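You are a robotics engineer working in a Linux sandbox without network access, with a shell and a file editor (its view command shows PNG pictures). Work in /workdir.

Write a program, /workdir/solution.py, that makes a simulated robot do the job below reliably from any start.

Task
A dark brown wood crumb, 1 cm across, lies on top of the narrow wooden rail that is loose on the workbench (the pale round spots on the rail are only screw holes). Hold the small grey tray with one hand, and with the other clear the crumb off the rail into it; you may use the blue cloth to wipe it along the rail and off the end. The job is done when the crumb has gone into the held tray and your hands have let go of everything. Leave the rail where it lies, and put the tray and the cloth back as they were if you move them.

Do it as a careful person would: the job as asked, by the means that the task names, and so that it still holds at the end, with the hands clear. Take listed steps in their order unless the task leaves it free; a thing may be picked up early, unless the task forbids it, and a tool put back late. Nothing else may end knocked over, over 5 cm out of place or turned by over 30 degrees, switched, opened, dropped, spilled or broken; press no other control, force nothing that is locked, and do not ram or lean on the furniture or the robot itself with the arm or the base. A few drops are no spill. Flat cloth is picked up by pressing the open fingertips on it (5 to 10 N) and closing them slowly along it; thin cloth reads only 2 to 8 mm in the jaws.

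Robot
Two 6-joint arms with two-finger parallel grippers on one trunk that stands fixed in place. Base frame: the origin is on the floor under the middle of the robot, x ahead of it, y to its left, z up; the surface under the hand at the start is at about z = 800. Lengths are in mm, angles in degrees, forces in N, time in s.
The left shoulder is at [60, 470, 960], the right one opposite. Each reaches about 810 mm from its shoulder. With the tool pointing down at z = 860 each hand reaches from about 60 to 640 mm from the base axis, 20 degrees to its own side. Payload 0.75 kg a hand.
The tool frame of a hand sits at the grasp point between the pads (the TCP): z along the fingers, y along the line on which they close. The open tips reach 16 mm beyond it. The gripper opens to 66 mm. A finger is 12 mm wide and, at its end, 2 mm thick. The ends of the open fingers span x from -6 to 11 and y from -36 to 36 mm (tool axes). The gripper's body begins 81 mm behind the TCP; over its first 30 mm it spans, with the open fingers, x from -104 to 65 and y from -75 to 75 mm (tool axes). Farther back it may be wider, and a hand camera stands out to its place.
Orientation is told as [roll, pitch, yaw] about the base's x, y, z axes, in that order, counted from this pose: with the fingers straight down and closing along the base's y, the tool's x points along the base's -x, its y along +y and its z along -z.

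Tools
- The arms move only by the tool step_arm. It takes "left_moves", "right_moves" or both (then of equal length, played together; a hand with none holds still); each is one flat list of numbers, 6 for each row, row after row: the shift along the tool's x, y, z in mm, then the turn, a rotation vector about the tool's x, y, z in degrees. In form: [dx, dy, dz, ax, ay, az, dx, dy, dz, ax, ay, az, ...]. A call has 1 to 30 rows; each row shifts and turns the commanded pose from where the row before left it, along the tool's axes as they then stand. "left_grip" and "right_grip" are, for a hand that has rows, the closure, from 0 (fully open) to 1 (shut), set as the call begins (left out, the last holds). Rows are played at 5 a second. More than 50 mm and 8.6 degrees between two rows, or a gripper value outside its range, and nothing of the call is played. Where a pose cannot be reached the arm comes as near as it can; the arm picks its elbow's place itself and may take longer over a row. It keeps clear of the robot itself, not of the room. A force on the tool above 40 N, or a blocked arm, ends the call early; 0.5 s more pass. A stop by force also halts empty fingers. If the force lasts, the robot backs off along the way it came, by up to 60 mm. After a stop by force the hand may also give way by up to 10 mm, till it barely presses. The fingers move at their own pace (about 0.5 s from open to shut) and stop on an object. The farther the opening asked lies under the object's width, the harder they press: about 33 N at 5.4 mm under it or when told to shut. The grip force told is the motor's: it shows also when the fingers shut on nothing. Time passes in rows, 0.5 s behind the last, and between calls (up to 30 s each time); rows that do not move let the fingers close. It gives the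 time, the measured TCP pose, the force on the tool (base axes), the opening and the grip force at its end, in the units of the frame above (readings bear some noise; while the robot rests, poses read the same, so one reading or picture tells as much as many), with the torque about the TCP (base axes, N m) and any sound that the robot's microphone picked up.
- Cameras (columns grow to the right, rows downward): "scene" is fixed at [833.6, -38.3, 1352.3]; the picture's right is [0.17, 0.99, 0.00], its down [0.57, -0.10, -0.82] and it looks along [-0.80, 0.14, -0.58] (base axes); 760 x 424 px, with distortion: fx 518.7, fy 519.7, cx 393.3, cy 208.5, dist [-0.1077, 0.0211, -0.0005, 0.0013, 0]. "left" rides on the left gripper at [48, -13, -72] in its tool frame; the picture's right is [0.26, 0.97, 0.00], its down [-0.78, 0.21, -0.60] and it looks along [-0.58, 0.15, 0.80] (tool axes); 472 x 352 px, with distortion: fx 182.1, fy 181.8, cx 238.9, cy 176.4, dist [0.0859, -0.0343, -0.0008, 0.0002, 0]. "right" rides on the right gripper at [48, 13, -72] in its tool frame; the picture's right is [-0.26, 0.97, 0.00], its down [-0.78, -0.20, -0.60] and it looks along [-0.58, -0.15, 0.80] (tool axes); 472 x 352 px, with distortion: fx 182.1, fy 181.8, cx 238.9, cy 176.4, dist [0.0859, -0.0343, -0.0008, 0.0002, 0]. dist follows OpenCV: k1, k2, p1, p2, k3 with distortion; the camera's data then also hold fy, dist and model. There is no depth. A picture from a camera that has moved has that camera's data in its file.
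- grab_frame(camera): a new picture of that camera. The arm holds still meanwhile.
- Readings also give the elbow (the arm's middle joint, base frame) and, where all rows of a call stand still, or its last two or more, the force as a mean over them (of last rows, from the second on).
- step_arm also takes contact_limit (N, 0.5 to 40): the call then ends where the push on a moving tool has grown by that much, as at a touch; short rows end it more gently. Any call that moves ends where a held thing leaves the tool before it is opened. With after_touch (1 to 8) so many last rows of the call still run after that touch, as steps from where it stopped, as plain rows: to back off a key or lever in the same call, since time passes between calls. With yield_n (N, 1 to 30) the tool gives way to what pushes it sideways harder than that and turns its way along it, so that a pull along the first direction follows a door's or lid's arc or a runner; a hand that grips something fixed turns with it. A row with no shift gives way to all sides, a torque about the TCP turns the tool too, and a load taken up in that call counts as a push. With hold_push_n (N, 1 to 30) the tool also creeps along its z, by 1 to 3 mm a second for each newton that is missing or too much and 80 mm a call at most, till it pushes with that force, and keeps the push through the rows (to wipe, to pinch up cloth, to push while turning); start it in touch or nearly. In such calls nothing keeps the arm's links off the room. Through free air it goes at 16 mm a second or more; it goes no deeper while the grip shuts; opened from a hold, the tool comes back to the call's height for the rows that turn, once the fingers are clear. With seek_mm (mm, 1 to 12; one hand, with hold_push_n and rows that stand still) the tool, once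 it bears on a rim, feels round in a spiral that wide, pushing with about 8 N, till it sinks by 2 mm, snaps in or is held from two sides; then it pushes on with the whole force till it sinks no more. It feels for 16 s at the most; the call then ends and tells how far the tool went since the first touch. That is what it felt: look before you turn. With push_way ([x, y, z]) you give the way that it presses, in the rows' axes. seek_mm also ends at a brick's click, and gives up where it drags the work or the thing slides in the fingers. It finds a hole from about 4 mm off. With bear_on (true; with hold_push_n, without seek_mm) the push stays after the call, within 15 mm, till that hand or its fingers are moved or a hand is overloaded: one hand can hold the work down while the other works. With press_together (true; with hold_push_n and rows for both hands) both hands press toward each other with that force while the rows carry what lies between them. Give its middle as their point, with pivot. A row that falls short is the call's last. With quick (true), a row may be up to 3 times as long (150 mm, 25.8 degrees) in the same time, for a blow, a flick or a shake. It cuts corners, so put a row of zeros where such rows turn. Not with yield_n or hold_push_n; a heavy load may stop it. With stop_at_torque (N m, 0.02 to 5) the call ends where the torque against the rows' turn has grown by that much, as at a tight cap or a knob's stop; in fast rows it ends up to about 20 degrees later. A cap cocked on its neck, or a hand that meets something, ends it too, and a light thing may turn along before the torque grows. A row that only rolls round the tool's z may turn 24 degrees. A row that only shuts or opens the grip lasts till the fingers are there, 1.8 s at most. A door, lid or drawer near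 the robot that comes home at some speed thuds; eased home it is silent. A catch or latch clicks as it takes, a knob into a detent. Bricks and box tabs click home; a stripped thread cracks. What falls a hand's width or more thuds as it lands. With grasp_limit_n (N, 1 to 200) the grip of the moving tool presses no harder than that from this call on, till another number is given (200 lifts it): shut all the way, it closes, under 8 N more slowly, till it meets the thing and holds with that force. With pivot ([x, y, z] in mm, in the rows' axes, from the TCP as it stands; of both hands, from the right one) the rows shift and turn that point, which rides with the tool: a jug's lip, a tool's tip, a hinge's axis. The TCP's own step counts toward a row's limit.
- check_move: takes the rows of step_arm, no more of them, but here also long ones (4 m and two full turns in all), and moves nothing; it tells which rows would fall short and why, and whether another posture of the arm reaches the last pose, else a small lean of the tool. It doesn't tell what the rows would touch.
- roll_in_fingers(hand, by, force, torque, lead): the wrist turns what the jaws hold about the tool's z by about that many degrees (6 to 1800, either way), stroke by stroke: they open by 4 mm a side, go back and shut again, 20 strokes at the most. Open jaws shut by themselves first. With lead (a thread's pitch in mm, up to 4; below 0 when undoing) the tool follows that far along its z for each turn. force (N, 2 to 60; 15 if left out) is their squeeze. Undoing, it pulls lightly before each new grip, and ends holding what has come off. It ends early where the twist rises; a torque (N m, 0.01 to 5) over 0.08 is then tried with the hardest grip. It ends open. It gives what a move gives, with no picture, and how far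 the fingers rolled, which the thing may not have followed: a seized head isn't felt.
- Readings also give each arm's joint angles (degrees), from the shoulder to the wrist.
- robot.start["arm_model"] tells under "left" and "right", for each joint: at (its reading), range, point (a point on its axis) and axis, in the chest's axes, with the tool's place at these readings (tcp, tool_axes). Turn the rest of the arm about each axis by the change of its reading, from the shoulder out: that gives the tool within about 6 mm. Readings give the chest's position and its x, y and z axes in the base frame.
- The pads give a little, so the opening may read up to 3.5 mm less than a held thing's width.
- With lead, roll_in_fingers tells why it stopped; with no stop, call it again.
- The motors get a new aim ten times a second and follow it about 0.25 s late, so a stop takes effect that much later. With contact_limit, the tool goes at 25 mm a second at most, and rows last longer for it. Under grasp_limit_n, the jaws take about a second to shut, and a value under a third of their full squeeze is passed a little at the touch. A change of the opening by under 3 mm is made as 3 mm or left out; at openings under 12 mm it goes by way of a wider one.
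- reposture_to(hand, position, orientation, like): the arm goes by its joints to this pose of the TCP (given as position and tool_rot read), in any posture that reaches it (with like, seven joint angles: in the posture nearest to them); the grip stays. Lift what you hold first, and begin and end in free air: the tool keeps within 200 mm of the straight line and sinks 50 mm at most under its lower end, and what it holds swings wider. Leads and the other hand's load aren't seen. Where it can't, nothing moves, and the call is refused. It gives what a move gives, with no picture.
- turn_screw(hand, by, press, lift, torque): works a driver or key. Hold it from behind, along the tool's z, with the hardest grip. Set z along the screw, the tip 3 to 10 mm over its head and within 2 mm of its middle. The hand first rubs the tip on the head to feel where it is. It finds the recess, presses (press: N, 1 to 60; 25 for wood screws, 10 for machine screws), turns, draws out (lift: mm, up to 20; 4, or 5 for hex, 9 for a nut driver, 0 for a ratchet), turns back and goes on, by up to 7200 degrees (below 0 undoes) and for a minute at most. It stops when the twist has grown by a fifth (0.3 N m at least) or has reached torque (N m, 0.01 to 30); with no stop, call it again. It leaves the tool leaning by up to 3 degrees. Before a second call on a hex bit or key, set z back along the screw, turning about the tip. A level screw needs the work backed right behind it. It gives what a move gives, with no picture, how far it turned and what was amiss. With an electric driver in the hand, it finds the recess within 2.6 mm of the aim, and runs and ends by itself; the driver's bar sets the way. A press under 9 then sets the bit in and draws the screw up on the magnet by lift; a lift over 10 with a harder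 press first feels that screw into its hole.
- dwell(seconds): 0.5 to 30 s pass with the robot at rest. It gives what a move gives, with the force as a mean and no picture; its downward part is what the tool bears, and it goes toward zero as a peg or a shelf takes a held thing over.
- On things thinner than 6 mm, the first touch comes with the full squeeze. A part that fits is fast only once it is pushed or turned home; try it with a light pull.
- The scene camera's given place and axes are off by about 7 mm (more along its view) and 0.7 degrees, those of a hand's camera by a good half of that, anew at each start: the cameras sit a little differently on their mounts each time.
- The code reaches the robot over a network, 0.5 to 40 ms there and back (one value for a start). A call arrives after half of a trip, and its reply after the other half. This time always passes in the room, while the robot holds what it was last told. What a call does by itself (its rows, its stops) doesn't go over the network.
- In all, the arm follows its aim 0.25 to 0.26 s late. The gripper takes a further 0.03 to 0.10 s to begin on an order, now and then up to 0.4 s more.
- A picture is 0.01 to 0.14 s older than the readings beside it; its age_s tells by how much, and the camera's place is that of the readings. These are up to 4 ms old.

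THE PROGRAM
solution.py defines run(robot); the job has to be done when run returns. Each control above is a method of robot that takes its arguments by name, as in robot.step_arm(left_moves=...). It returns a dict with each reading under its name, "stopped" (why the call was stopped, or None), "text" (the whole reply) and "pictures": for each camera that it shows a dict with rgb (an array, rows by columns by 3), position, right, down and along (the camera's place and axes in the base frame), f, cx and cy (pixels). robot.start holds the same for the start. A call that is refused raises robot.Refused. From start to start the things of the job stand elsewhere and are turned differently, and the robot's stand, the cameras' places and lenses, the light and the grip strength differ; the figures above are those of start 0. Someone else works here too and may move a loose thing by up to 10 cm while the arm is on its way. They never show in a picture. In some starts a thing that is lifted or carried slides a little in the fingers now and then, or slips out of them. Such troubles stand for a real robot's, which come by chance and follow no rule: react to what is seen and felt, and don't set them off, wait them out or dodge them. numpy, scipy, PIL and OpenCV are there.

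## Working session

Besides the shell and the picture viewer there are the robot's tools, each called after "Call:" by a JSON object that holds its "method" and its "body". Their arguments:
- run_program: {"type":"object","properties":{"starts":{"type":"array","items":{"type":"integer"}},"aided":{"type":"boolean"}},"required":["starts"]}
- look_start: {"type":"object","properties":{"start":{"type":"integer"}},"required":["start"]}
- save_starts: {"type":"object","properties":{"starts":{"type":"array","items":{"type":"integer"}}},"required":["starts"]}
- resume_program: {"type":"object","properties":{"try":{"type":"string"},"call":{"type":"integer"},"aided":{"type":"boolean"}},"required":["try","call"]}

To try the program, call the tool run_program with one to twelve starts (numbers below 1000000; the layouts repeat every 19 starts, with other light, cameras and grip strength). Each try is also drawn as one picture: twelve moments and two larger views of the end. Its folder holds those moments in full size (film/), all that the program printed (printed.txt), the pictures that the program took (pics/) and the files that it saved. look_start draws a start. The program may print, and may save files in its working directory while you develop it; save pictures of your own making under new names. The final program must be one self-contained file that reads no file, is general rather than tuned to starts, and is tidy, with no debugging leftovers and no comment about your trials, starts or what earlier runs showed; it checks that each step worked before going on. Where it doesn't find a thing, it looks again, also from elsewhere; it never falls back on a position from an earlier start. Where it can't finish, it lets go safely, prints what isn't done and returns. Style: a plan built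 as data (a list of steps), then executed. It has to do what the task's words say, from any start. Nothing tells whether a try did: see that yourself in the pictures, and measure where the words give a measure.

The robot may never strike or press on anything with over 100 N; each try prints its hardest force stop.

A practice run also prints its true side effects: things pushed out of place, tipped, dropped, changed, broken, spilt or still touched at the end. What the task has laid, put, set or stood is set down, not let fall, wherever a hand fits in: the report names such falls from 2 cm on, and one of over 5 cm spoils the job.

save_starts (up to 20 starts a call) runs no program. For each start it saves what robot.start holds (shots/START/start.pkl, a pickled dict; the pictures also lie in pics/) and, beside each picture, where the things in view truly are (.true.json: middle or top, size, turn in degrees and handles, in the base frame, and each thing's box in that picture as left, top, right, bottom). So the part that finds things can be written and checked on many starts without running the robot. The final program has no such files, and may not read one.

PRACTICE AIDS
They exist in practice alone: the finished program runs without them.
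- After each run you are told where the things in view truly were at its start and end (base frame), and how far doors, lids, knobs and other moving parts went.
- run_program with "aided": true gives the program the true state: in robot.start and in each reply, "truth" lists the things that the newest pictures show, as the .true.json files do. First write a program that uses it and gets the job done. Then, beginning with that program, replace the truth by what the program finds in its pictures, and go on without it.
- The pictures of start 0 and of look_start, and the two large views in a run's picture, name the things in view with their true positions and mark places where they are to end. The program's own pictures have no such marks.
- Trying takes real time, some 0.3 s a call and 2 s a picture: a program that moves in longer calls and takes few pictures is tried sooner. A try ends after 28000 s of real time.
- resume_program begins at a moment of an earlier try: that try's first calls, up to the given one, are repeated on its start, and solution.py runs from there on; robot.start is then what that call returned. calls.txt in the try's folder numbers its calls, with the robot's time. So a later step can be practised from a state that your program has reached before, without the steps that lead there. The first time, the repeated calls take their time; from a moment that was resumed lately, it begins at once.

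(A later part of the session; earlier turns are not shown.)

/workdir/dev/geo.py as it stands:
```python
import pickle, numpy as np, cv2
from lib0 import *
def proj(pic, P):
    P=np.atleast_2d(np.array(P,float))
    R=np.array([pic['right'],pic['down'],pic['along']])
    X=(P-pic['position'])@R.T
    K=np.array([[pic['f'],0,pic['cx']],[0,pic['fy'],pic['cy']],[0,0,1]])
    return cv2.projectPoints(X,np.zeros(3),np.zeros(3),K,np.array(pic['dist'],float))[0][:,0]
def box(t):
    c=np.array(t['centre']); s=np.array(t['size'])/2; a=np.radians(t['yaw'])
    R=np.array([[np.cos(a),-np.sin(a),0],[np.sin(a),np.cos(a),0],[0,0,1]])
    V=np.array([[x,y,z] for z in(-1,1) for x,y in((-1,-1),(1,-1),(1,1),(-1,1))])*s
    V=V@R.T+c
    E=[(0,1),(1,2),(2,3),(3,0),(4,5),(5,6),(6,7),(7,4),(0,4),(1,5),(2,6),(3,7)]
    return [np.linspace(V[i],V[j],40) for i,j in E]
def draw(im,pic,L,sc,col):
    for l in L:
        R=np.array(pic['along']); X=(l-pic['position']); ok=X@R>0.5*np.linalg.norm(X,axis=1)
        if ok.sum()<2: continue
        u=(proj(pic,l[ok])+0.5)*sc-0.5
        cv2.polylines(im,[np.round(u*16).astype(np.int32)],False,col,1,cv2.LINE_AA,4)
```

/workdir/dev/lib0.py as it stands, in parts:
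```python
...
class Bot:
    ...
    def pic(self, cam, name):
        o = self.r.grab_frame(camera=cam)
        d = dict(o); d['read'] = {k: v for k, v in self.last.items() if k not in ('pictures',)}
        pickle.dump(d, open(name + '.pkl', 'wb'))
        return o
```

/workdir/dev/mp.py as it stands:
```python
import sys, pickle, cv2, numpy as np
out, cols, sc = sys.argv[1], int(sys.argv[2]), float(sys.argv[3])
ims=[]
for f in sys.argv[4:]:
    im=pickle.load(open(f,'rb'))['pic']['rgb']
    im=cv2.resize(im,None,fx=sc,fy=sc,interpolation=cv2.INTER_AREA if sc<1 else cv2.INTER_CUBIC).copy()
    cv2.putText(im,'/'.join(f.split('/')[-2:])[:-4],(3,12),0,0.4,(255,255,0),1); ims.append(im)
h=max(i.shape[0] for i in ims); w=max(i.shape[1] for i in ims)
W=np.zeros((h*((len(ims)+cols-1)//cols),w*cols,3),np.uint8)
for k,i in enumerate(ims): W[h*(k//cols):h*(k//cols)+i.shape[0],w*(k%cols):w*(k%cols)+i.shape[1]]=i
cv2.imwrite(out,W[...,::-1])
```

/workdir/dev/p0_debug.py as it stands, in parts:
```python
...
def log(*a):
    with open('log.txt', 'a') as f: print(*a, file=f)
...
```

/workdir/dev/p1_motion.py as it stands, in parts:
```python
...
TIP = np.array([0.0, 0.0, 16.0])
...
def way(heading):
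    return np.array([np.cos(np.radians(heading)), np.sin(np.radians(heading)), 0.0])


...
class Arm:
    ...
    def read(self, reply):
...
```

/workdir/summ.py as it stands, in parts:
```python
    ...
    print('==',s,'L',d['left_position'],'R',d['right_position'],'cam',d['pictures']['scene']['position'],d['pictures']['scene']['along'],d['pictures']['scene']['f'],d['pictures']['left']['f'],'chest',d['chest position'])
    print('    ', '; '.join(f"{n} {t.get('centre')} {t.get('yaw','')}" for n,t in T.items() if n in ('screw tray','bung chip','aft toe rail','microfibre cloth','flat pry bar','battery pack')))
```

View /tmp/a.png

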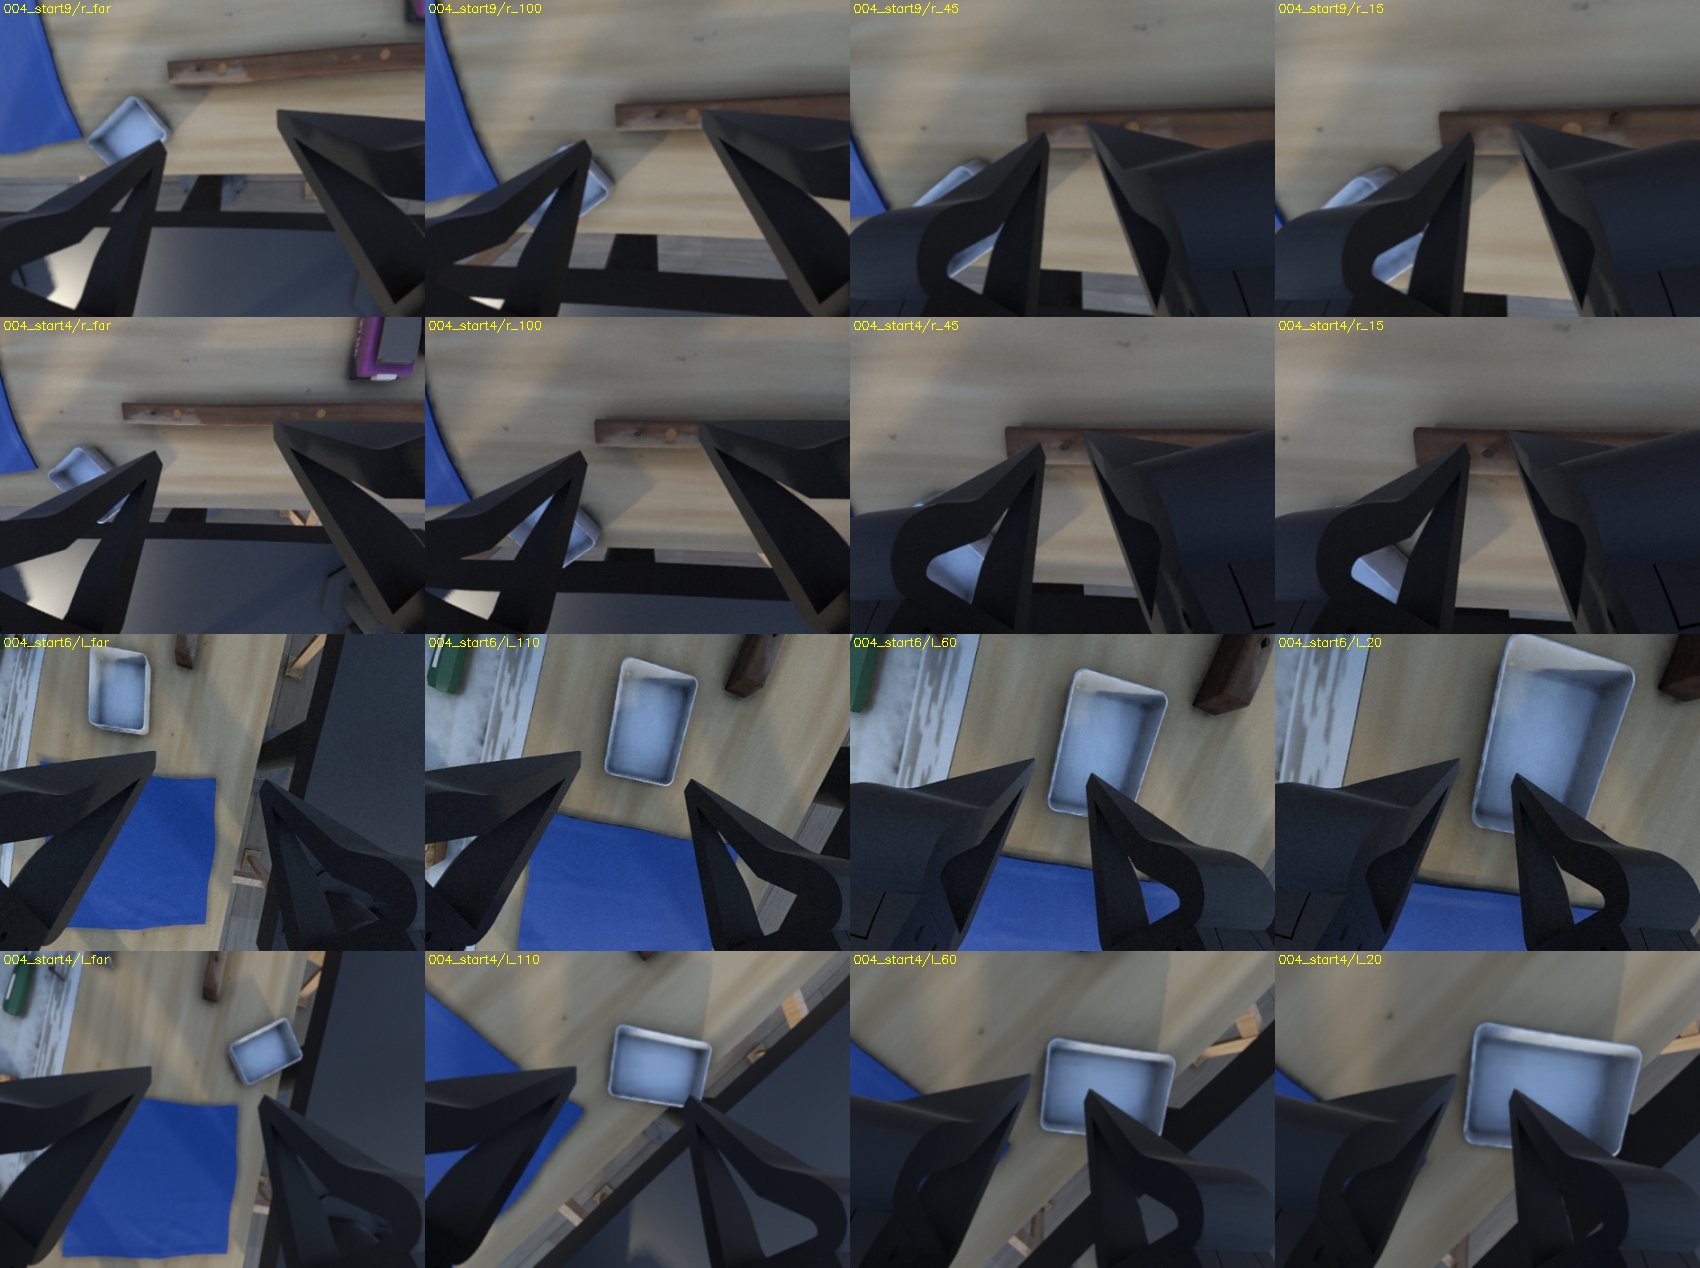

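```bash
cd /workdir
cat > /tmp/t.py <<'E'
import sys; sys.path.insert(0,'dev')
from geo import *
rows=[]
for s in (9,3,4,6):
    out=[]
    for n in ('r_far','r_100','r_45','r_15','s_r'):
        d=pickle.load(open(f'runs/004_start{s}/{n}.pkl','rb')); pic=d['pic']
        T={t['name']:t for t in d['truth']}
        c=np.array(T['aft toe rail']['centre'])
        X,Y=np.meshgrid(np.arange(-30,30,0.4),np.arange(335,185,-0.4),indexing='ij')
        P=np.c_[X.ravel()+c[0],Y.ravel()+c[1],np.full(X.size,839)]
        u=proj(pic,P).reshape(*X.shape,2).astype(np.float32)
        im=cv2.remap(pic['rgb'],u[...,0],u[...,1],cv2.INTER_CUBIC)
        im=np.clip(im*1.9,0,255).astype(np.uint8)
        if 'bung chip' in T:
            k=T['bung chip']['centre']; cv2.circle(im,(int((335-(k[1]-c[1]))/.4),int((k[0]-c[0]+30)/.4)),30,(0,255,0),1)
        out.append(im)
    rows.append(np.vstack(out))
cv2.imwrite('/tmp/a.png',np.hstack(rows)[...,::-1])
E
python3 /tmp/t.py
```

```text
(no output)
```

View /tmp/a.png

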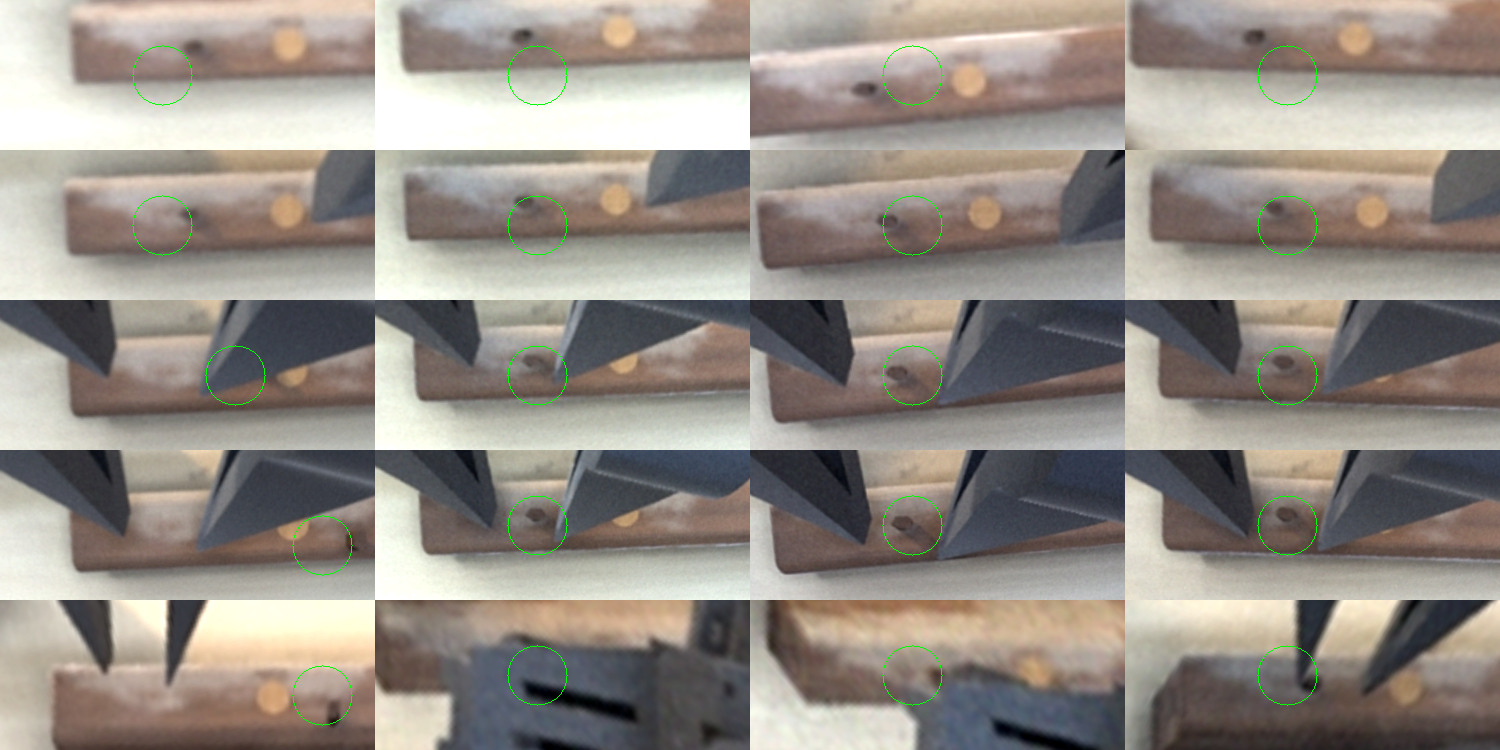

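```bash
cd /workdir; cat > dev/p2_camera.py <<'E'


class View:
    """One picture together with the place of its camera."""

    def __init__(self, picture):
        self.rgb = np.asarray(picture["rgb"], np.float32)
        self.K = np.array([[picture["f"], 0, picture["cx"]], [0, picture.get("fy", picture["f"]), picture["cy"]], [0, 0, 1.0]])
        self.dist = np.array(picture.get("dist", np.zeros(5)), float)
        self.origin = np.array(picture["position"], float)
        self.axes = Rotation.from_matrix(np.array([picture[k] for k in ("right", "down", "along")], float)).as_matrix()

    def project(self, points):
        local = (np.asarray(points, float) - self.origin) @ self.axes.T
        depth = np.maximum(local[..., 2], 1e-3)
        x, y = local[..., 0] / depth, local[..., 1] / depth
        k1, k2, p1, p2, k3 = self.dist
        r2 = x * x + y * y
        gain = 1 + r2 * (k1 + r2 * (k2 + r2 * k3))
        u = self.K[0, 0] * (x * gain + 2 * p1 * x * y + p2 * (r2 + 2 * x * x)) + self.K[0, 2]
        v = self.K[1, 1] * (y * gain + p1 * (r2 + 2 * y * y) + 2 * p2 * x * y) + self.K[1, 2]
        return np.where((r2 < 2.9)[..., None], np.stack([u, v], -1), -1000.0)

    def on_plane(self, pixels, z):
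        flat = cv2.undistortPoints(np.asarray(pixels, float).reshape(-1, 1, 2), self.K, self.dist)[:, 0]
        rays = np.c_[flat, np.ones(len(flat))] @ self.axes
        return self.origin + rays * ((z - self.origin[2]) / rays[:, 2])[:, None]

    def inside(self, pixels, margin=2):
        h, w = self.rgb.shape[:2]
        return (pixels[..., 0] > margin) & (pixels[..., 0] < w - 1 - margin) & (pixels[..., 1] > margin) & (pixels[..., 1] < h - 1 - margin)


def sample(image, pixels):
    grid = np.asarray(pixels, np.float32)
    shape = grid.shape[:-1]
    grid = grid.reshape(-1, shape[-1], 2)
    out = cv2.remap(image, grid[..., 0], grid[..., 1], cv2.INTER_LINEAR, borderMode=cv2.BORDER_REPLICATE)
    return out.reshape(shape + image.shape[2:])
E
cat > dev/env.py <<'E'
import sys, glob, json, os
for f in ('p0_debug','p1_motion','p2_camera'): exec(open(f'/workdir/dev/{f}.py').read())
def start_view(s, side):
    d=pickle.load(open(f'/workdir/shots/{s}/start.pkl','rb'))
    v=View(d['pictures'][side])
    if side=='scene': return v,None,None
    R=Rotation.from_euler('xyz',d[side+'_tool_rot'],degrees=True).as_matrix()@np.diag([-1.,1,-1])
    return v,np.array(d[side+'_position'])+R@TIP,R
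def truth(s):
    T={}
    for c in ['scene','left','right']:
        for t in json.load(open(f'/workdir/shots/{s}/pics/000_{c}.true.json'))['things']: T[t['name']]=t
    return T
def tile(ims,cols,path='/tmp/a.png'):
    h=max(i.shape[0] for i in ims); w=max(i.shape[1] for i in ims)
    W=np.zeros((h*((len(ims)+cols-1)//cols),w*cols,3),np.uint8)
    for k,i in enumerate(ims):
        if i.ndim==2: i=np.dstack([i]*3)
        W[h*(k//cols):h*(k//cols)+i.shape[0],w*(k%cols):w*(k%cols)+i.shape[1]]=np.clip(i,0,255)
    cv2.imwrite(path,W[...,::-1])
E
cat > /tmp/t.py <<'E'
exec(open('dev/env.py').read())
ims=[]
items=[]
for s,n in ((6,'r_100'),(3,'r_15'),(4,'l_110'),(6,'l_60'),(3,'l_110')):
    d=pickle.load(open(f'runs/004_start{s}/{n}.pkl','rb')); items.append((View(d['pic']),d['p'],d['R'],d['width']))
for v,p,R,w in items:
    for sg in(-1,1):
        c=v.project(p+R@[0,sg*w/2,0]); x0,y0=int(c[0]-25),int(c[1]-25); sc=6
        im=cv2.resize(255*(v.rgb[y0:y0+55,x0:x0+55]/200)**0.6,None,fx=sc,fy=sc,interpolation=cv2.INTER_CUBIC).clip(0,255).astype(np.uint8)
        P=np.array([[8,0,-20],[4,0,0],[-4,0,0],[-8,0,-20]])+[0,sg*w/2,0]
        u=(v.project(P@R.T+p)-[x0,y0]+.5)*sc
        cv2.polylines(im,[u.astype(np.int32)],False,(255,0,0),1); ims.append(im)
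tile(ims[::2]+ims[1::2],5)
E
python3 /tmp/t.py
```

```text
(no output)
```

View /tmp/a.png

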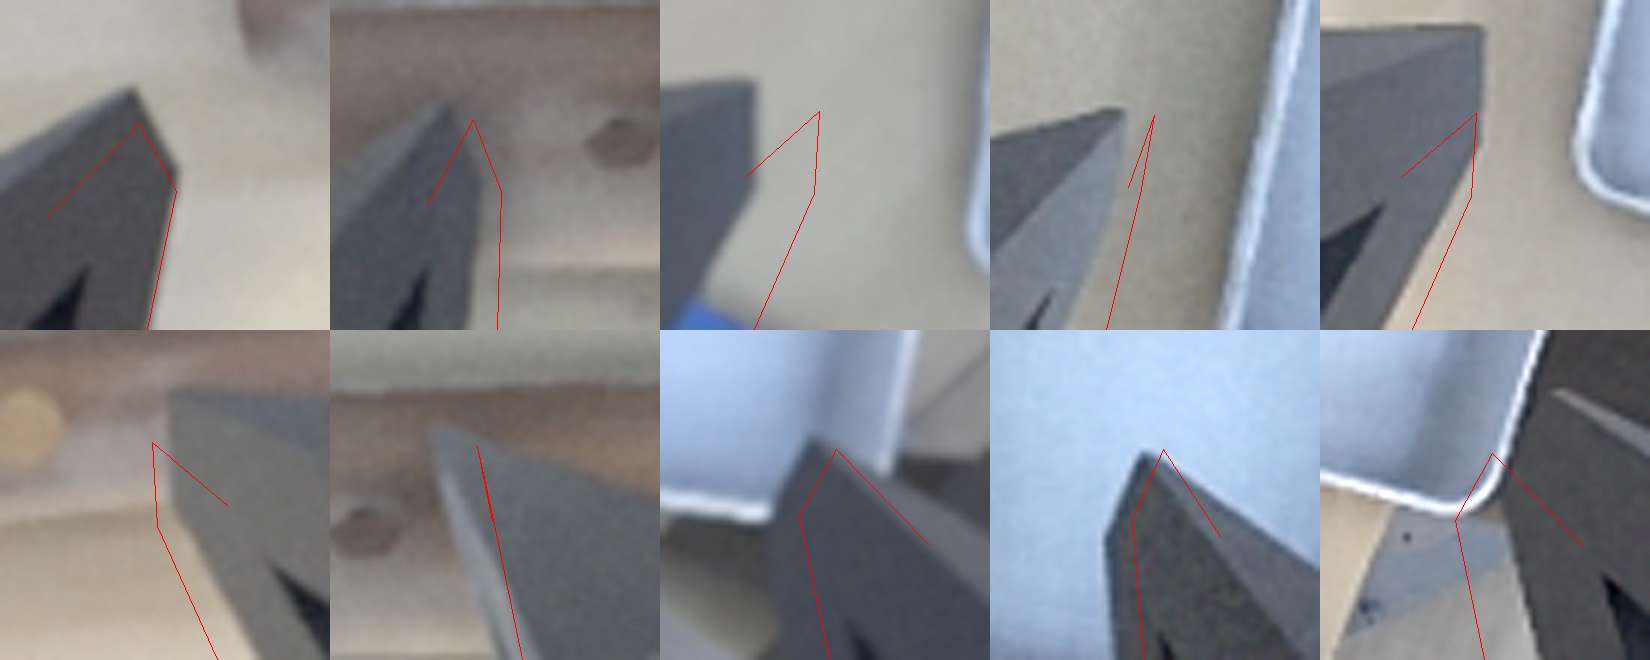

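```bash
cd /workdir; cat > /tmp/t.py <<'E'
exec(open('dev/env.py').read())
items=[]
for s in range(20):
    for side in('left','right'):
        v,p,R=start_view(s,side); items.append((v,p,R,66.,(s,side)))
for s in (3,4,6,9):
    for n in ('r_far','r_100','l_far','l_110','l_60','l_20','r_45'):
        d=pickle.load(open(f'runs/004_start{s}/{n}.pkl','rb')); items.append((View(d['pic']),d['p'],d['R'],d['width'],(s,'left' if n[0]=='l' else 'right')))
keys=sorted(set(i[4] for i in items))
def outline(m,w):
    xb,xc,sx,sy,sb,th,y0=m
    out=[];nx=[]
    for sg in(-1,1):
        A=np.array([xb+sx*18,th+sy*18,-18]);B1=np.array([xb,th,0]);B=np.array([xb,0,0]);C=np.array([xc,0,0]);D=np.array([xc-sb*22,0,-22])
        for a,b,n in((A,B1,8),(B,C,5),(C,D,8)):
            t=(np.arange(n)+.7)/(n+.4); P=a+(b-a)*t[:,None]
            P=(P+[0,w/2+y0,0])*[1,sg,1]; out.append(P); nx.append(np.tile((b-a)*[1,sg,1]*sg/np.linalg.norm(b-a),(n,1)))
    return np.vstack(out),np.vstack(nx)
def pix(it,m,dl):
    v,p,R,w,_=it; P,T=outline(m,w)
    u=v.project((P-dl[...,None,:])@R.T+p); t=v.project((P+T*.1-dl[...,None,:])@R.T+p)-u; t/=np.linalg.norm(t,axis=-1,keepdims=True)
    return u,np.stack([-t[...,1],t[...,0]],-1)
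m=np.array([6,-5,0.35,0.35,0.15,1.,0])
lum=[cv2.GaussianBlur(np.log(it[0].rgb.mean(2)+10),(0,0),0.7) for it in items]
G=np.stack(np.meshgrid(np.arange(-9,9.1,.75),np.arange(-9,9.1,.75),np.arange(-6,6.1,1.5),indexing='ij'),-1).reshape(-1,3)
ax=np.array([48,0,-88])/100.2; B=np.array([[ax[2],0,-ax[0]],[0,1,0],ax]); G=G@B
D={}
for k in keys:
    sc=0
    for it,L in zip(items,lum):
        if it[4]!=k or it[3]<60: continue
        u,n=pix(it,m,G); sc=sc+np.clip(sample(L,u+n*1.5)-sample(L,u-n*1.5),-.3,.5).mean(1)
    D[k]=G[np.argmax(sc)]
for rnd in range(4):
    obs=[]
    for it,L in zip(items,lum):
        u,n=pix(it,m,D[it[4]]); r=np.arange(-3.5,3.6,.25)
        Lin=np.exp(L)
        U=u[:,None]+n[:,None]*r[None,:,None]
        g=sample(Lin,U+n[:,None]*.7)-sample(Lin,U-n[:,None]*.7)
        j=g.argmax(1); obs.append((U[np.arange(len(u)),j],n,(g.max(1)>10)&(j>0)&(j<len(r)-1)))
    def res(x):
        out=[]
        for it,(e,n,ok) in zip(items,obs):
            i=keys.index(it[4]); u,_=pix(it,x[:7],x[7+3*i:10+3*i]); out.append(((u-e)*n).sum(1)[ok])
        return np.concatenate(out+[x[7:]/2.5*.4])
    x=least_squares(res,np.r_[m,np.concatenate([D[k] for k in keys])],loss='soft_l1',f_scale=.4,max_nfev=8).x
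    m=x[:7]; D={k:x[7+3*i:10+3*i] for i,k in enumerate(keys)}
    A=np.array(list(D.values())); print(m,'rms',np.median(np.abs(res(x))),'mean',A.mean(0),'sd',A.std(0),'max',np.abs(A).max(0))
pickle.dump(D,open('dev/camoff.pkl','wb'))
ims=[]
for it in items[:8]+items[40:47]:
    v=it[0];u,n=pix(it,m,D[it[4]]); sc=2
    im=cv2.resize(v.rgb[110:200,140:340],None,fx=sc,fy=sc,interpolation=cv2.INTER_CUBIC).clip(0,255).astype(np.uint8)
    for a in ((u-[140,110]+.5)*sc).astype(int): im[min(a[1],179),min(a[0],399)]=(255,0,0)
    ims.append(im)
tile(ims,4)
E
time python3 /tmp/t.py
```

```text
[ 6.85 -3.29  0.2   0.56  0.17  1.75 -0.37] rms 0.4380624440907599 mean [-2.57  0.26 -0.02] sd [3.16 2.29 3.11] max [10.26  5.75  7.17]
[ 6.84 -3.28  0.18  0.5   0.16  1.74 -0.41] rms 0.4312804667310614 mean [-2.57  0.26 -0.02] sd [3.16 2.29 3.11] max [10.26  5.75  7.17]
[ 5.56 -3.63  0.27  0.26  0.18  3.98  0.03] rms 0.37607363717817077 mean [-2.4   0.28 -1.62] sd [3.3  2.32 3.54] max [10.11  5.43  8.92]
[ 7.78 -1.74  0.25  0.3   0.17  3.41  0.59] rms 0.3669324842001513 mean [ 0.33  0.27 -3.3 ] sd [3.34 2.39 3.69] max [ 7.74  5.08 11.  ]
real	0m35.662s
user	0m37.818s
sys	0m0.372s
```

View /tmp/a.png

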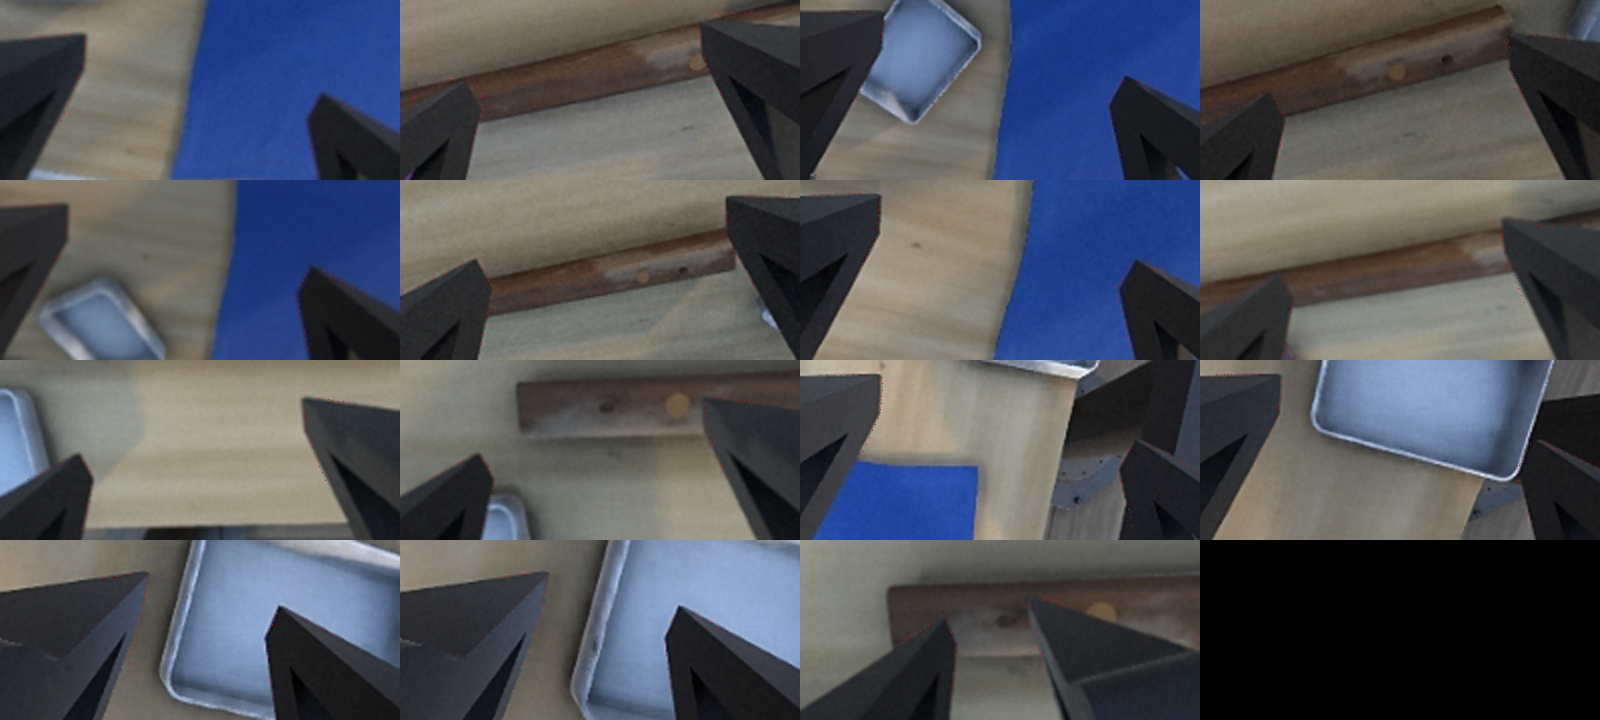

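```bash
cd /workdir; python3 - <<'E'
s=open('/tmp/t.py').read()
a=s.index("    def res(x):"); b=s.index("pickle.dump(D")
s=s[:a]+'''    def res(x):
        out=[]
        for it,(e,n,ok) in zip(items,obs):
            i=keys.index(it[4]); u,_=pix(it,x[:7],x[7+3*i:10+3*i]); out.append(((u-e)*n).sum(1)[ok])
        return out
    x=np.r_[m,np.concatenate([D[k] for k in keys])]
    for _ in range(4):
        r0=res(x); r=np.concatenate(r0); J=np.zeros((len(r),len(x))); own=np.concatenate([np.full(len(a),keys.index(it[4])) for a,it in zip(r0,items)])
        for j in range(7):
            y=x.copy(); y[j]+=1e-3; J[:,j]=(np.concatenate(res(y))-r)/1e-3
        for j in range(3):
            y=x.copy(); y[7+j::3]+=1e-3; J[np.arange(len(r)),7+3*own+j]=(np.concatenate(res(y))-r)/1e-3
        w=1/(1+(r/.6)**2); pr=np.r_[np.zeros(7),np.full(len(x)-7,.1)]
        x=x-np.linalg.solve(J.T@(J*w[:,None])+np.diag(pr+1e-6),J.T@(w*r)+pr*x)
    m=x[:7]; D={k:x[7+3*i:10+3*i] for i,k in enumerate(keys)}
    A=np.array(list(D.values())); print(m,'med',np.median(np.abs(r)),'mean',A.mean(0),'sd',A.std(0),'max',np.abs(A).max(0))
for side in ('left','right'):
    print(side,np.nanmedian([np.where(ok,((pix(it,m,D[it[4]])[0]-e)*n).sum(1),np.nan) for it,(e,n,ok) in zip(items,obs) if it[4][1]==side and it[3]>60],0).round(1))
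'''+s[b:]
s=s.replace("range(4):\n    obs","range(6):\n    obs")
open('/tmp/t.py','w').write(s)
E
time python3 /tmp/t.py
```

```text
[ 8.3  -1.39  0.24  0.32  0.18  4.15  0.12] med 0.3991554473535227 mean [ 0.    0.27 -1.61] sd [3.29 2.3  3.4 ] max [7.68 5.25 9.16]
[ 8.4  -1.27  0.23  0.36  0.18  2.66  0.08] med 0.35555685311227975 mean [ 0.    0.28 -1.71] sd [3.27 2.31 3.44] max [7.6  5.21 8.87]
[ 8.33 -1.24  0.24  0.33  0.18  2.96  0.05] med 0.30452241357337195 mean [ 0.    0.28 -1.63] sd [3.26 2.32 3.42] max [7.64 5.22 8.58]
[ 8.38 -1.22  0.23  0.35  0.18  2.78  0.05] med 0.2886807010392665 mean [ 0.    0.28 -1.63] sd [3.27 2.32 3.43] max [7.64 5.2  8.7 ]
[ 8.37 -1.23  0.23  0.35  0.18  2.83  0.04] med 0.2909674756023128 mean [ 0.    0.28 -1.62] sd [3.27 2.31 3.4 ] max [7.65 5.22 8.66]
[ 8.41 -1.22  0.23  0.36  0.18  2.73  0.04] med 0.2822902852745851 mean [ 0.    0.28 -1.61] sd [3.26 2.31 3.41] max [7.64 5.21 8.64]
left [-0.1 -0.2 -0.2 -0.2 -0.2 -0.2 -0.3 -0.3 -0.5 -0.5 -0.7 -0.7 -0.7 -0.4 -0.2 -0.   0.2  0.5  0.6  0.7  1.   0.   0.   0.1  0.   0.2  1.5  0.8  0.8  0.2  0.2  0.2  0.2  0.2  0.2 -0.  -0.  -0.  -0.2 -0.3 -0.3 -0.5]
right [-0.   0.1 -0.3 -0.2 -0.2 -0.2 -0.1  0.   0.  -0.   0.1  0.1  0.2  0.   0.2  0.  -0.  -0.2 -0.3 -0.3 -0.5  0.2  0.   0.   0.   0.   0.   0.   0.  -0.3 -0.3 -0.3 -0.3 -0.4 -0.5 -0.1 -0.   0.2  0.5  0.6  0.8  1. ]
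real	0m5.349s
user	0m7.843s
sys	0m0.224s
```

```bash
cd /workdir
cat > /tmp/t.py <<'E'
exec(open('dev/env.py').read())
def feats(rgb):
    L=np.log(cv2.GaussianBlur(rgb,(0,0),1.0)+6)
    return np.dstack([L[...,2]-L[...,0],L[...,0]+L[...,2]-2*L[...,1],L.mean(2)])
def grid(c,a,b,z,yaw=0):
    X,Y=np.meshgrid(np.linspace(-a,a,25),np.linspace(-b,b,25)); P=X[...,None]*way(yaw)+Y[...,None]*way(yaw+90)+[c[0],c[1],z]; return P
for s in range(0,20):
    v,_,_=start_view(s,'scene'); T=truth(s); F=feats(v.rgb); r=T['aft toe rail']['centre']; t=T['screw tray']
    def st(P):
        u=v.project(P); return sample(F,u)[v.inside(u)]
    be=st(grid([r[0]-90,r[1]+100],40,150,800)); ref=np.median(be,0)
    o=f'{s:2d} ref {ref}'
    for n,x in (('bench',be),('rail',st(grid([r[0],r[1]+200],8,100,830))),('tray',st(grid(t['centre'],50,32,825,t['yaw'])))):
        o+=f' {n} {np.percentile(x-ref,10,0)}{np.percentile(x-ref,90,0)}'
    print(o.replace('0.','.').replace('  ',' '))
ims=[]
for s,n in ((9,'r_far'),(4,'r_45'),(4,'l_110'),(6,'l_20'),(3,'s_l')):
    d=pickle.load(open(f'runs/004_start{s}/{n}.pkl','rb')); v=View(d['pic']); F=feats(v.rgb)
    w=(F[...,0]<0)&(F[...,2]>np.percentile(F[...,2],60)); ref=np.median(F[w],0); F=F-ref
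    ims+= [cv2.resize(x,(330,246)) for x in (128+F[...,0]*128,128+F[...,1]*400,200+F[...,2]*130)]
tile(ims[0::3]+ims[1::3]+ims[2::3],5)
E
python3 /tmp/t.py
```

```text
 0 ref [-.2 -.06 4.97] bench [-.02 -.01 -.04][.04 .01 .06] rail [-.14 .09 -.78][ .07 .15 -.44] tray [ .59 .09 -.63][.67 .14 .05]
 1 ref [-.23 -.05 4.91] bench [-.02 -.01 -.05][.03 .01 .06] rail [-.14 .08 -.76][ .06 .16 -.37] tray [ .61 .08 -.57][.69 .12 .1 ]
 2 ref [-.19 -.08 4.92] bench [-.03 -.01 -.05][.04 .01 .07] rail [-.12 .11 -.87][ .02 .15 -.54] tray [ .58 .07 -.58][.69 .14 .09]
 3 ref [-.25 -.06 4.94] bench [-.05 -.01 -.12][.05 .01 .07] rail [-.14 .08 -.76][ .1  .16 -.41] tray [ .34 .09 -.27][.62 .11 .17]
 4 ref [-.19 -.06 4.98] bench [-.03 -.01 -.06][.04 .01 .07] rail [-.18 .06 -.75][ .07 .16 -.31] tray [ .59 .09 -.27][.64 .12 .15]
 5 ref [-.14 -.07 5.02] bench [-.03 -.02 -.09][.11 .01 .08] rail [-.27 .06 -.71][ .07 .15 -.23] tray [ .54 .09 -.22][.59 .11 .17]
 6 ref [-.14 -.06 4.9 ] bench [-.03 -.01 -.04][.03 .01 .06] rail [-.13 .09 -.79][ .12 .17 -.44] tray [ .58 .09 -.42][.66 .13 .16]
 7 ref [-.19 -.06 4.75] bench [-.05 -.02 -.19][.04 .02 .07] rail [-.12 .12 -1.26][-.02 .2 -.71] tray [ .62 .09 -.31][.68 .14 .06]
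 8 ref [-.17 -.04 5.04] bench [-.05 -.01 -.09][.03 .01 .05] rail [-.12 .12 -1.1 ][-.02 .17 -.64] tray [ .6  .1 -.51][.65 .14 .06]
 9 ref [-.21 -.03 5.03] bench [-.03 -.01 -.05][.02 .01 .05] rail [-.16 .07 -.76][ .07 .15 -.33] tray [ .57 .09 -.63][.64 .14 .05]
10 ref [-.14 -.04 4.99] bench [-.03 -.01 -.05][.03 .01 .07] rail [-.11 .06 -.7 ][ .12 .13 -.35] tray [ .58 .1 -.64][.66 .15 .01]
11 ref [-.23 -.07 4.92] bench [-.03 -.01 -.08][.04 .01 .07] rail [-.14 .12 -.96][-.  .16 -.59] tray [ .6  .09 -.58][.67 .13 .12]
12 ref [-.11 -.06 5.03] bench [-.06 -.01 -.19][.04 .01 .06] rail [-.11 .07 -.75][ .07 .16 -.41] tray [ .6  .09 -.42][.65 .12 .06]
13 ref [-.19 -.02 4.97] bench [-.03 -.01 -.05][.03 .01 .05] rail [-.11 .07 -.81][ .14 .16 -.37] tray [ .28 .07 -.53][.67 .12 .09]
14 ref [-.17 -.06 4.97] bench [-.02 -.01 -.04][.03 .01 .06] rail [-.11 .03 -.74][ .08 .15 -.22] tray [ .57 .09 -.5 ][.66 .13 .14]
15 ref [-.21 -.04 5.08] bench [-.03 -.01 -.05][.03 .01 .06] rail [-.31 .06 -.7 ][ .04 .15 -.28] tray [ .51 .07 -.4 ][.63 .1 .07]
16 ref [-.09 -.08 4.99] bench [-.04 -.01 -.07][.03 .01 .05] rail [-.11 .11 -.99][-.  .15 -.57] tray [ .61 .08 -.64][.67 .12 .08]
17 ref [-.07 -.09 5.18] bench [-.05 -.01 -1.48][.49 .12 .08] rail [-.05 .05 -.81][ .51 .12 -.24] tray [ .59 .09 -.54][.65 .13 .05]
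18 ref [-.19 -.04 4.97] bench [-.04 -.01 -.06][.03 .01 .06] rail [-.15 .1 -.78][ .04 .16 -.46] tray [ .6  .08 -.5 ][.66 .12 .11]
19 ref [-.2 -.04 4.84] bench [-.04 -.01 -.1 ][.05 .01 .06] rail [-.04 -.02 -.1 ][.01 .02 .02] tray [ .1  .02 -.63][.63 .14 .03]
```

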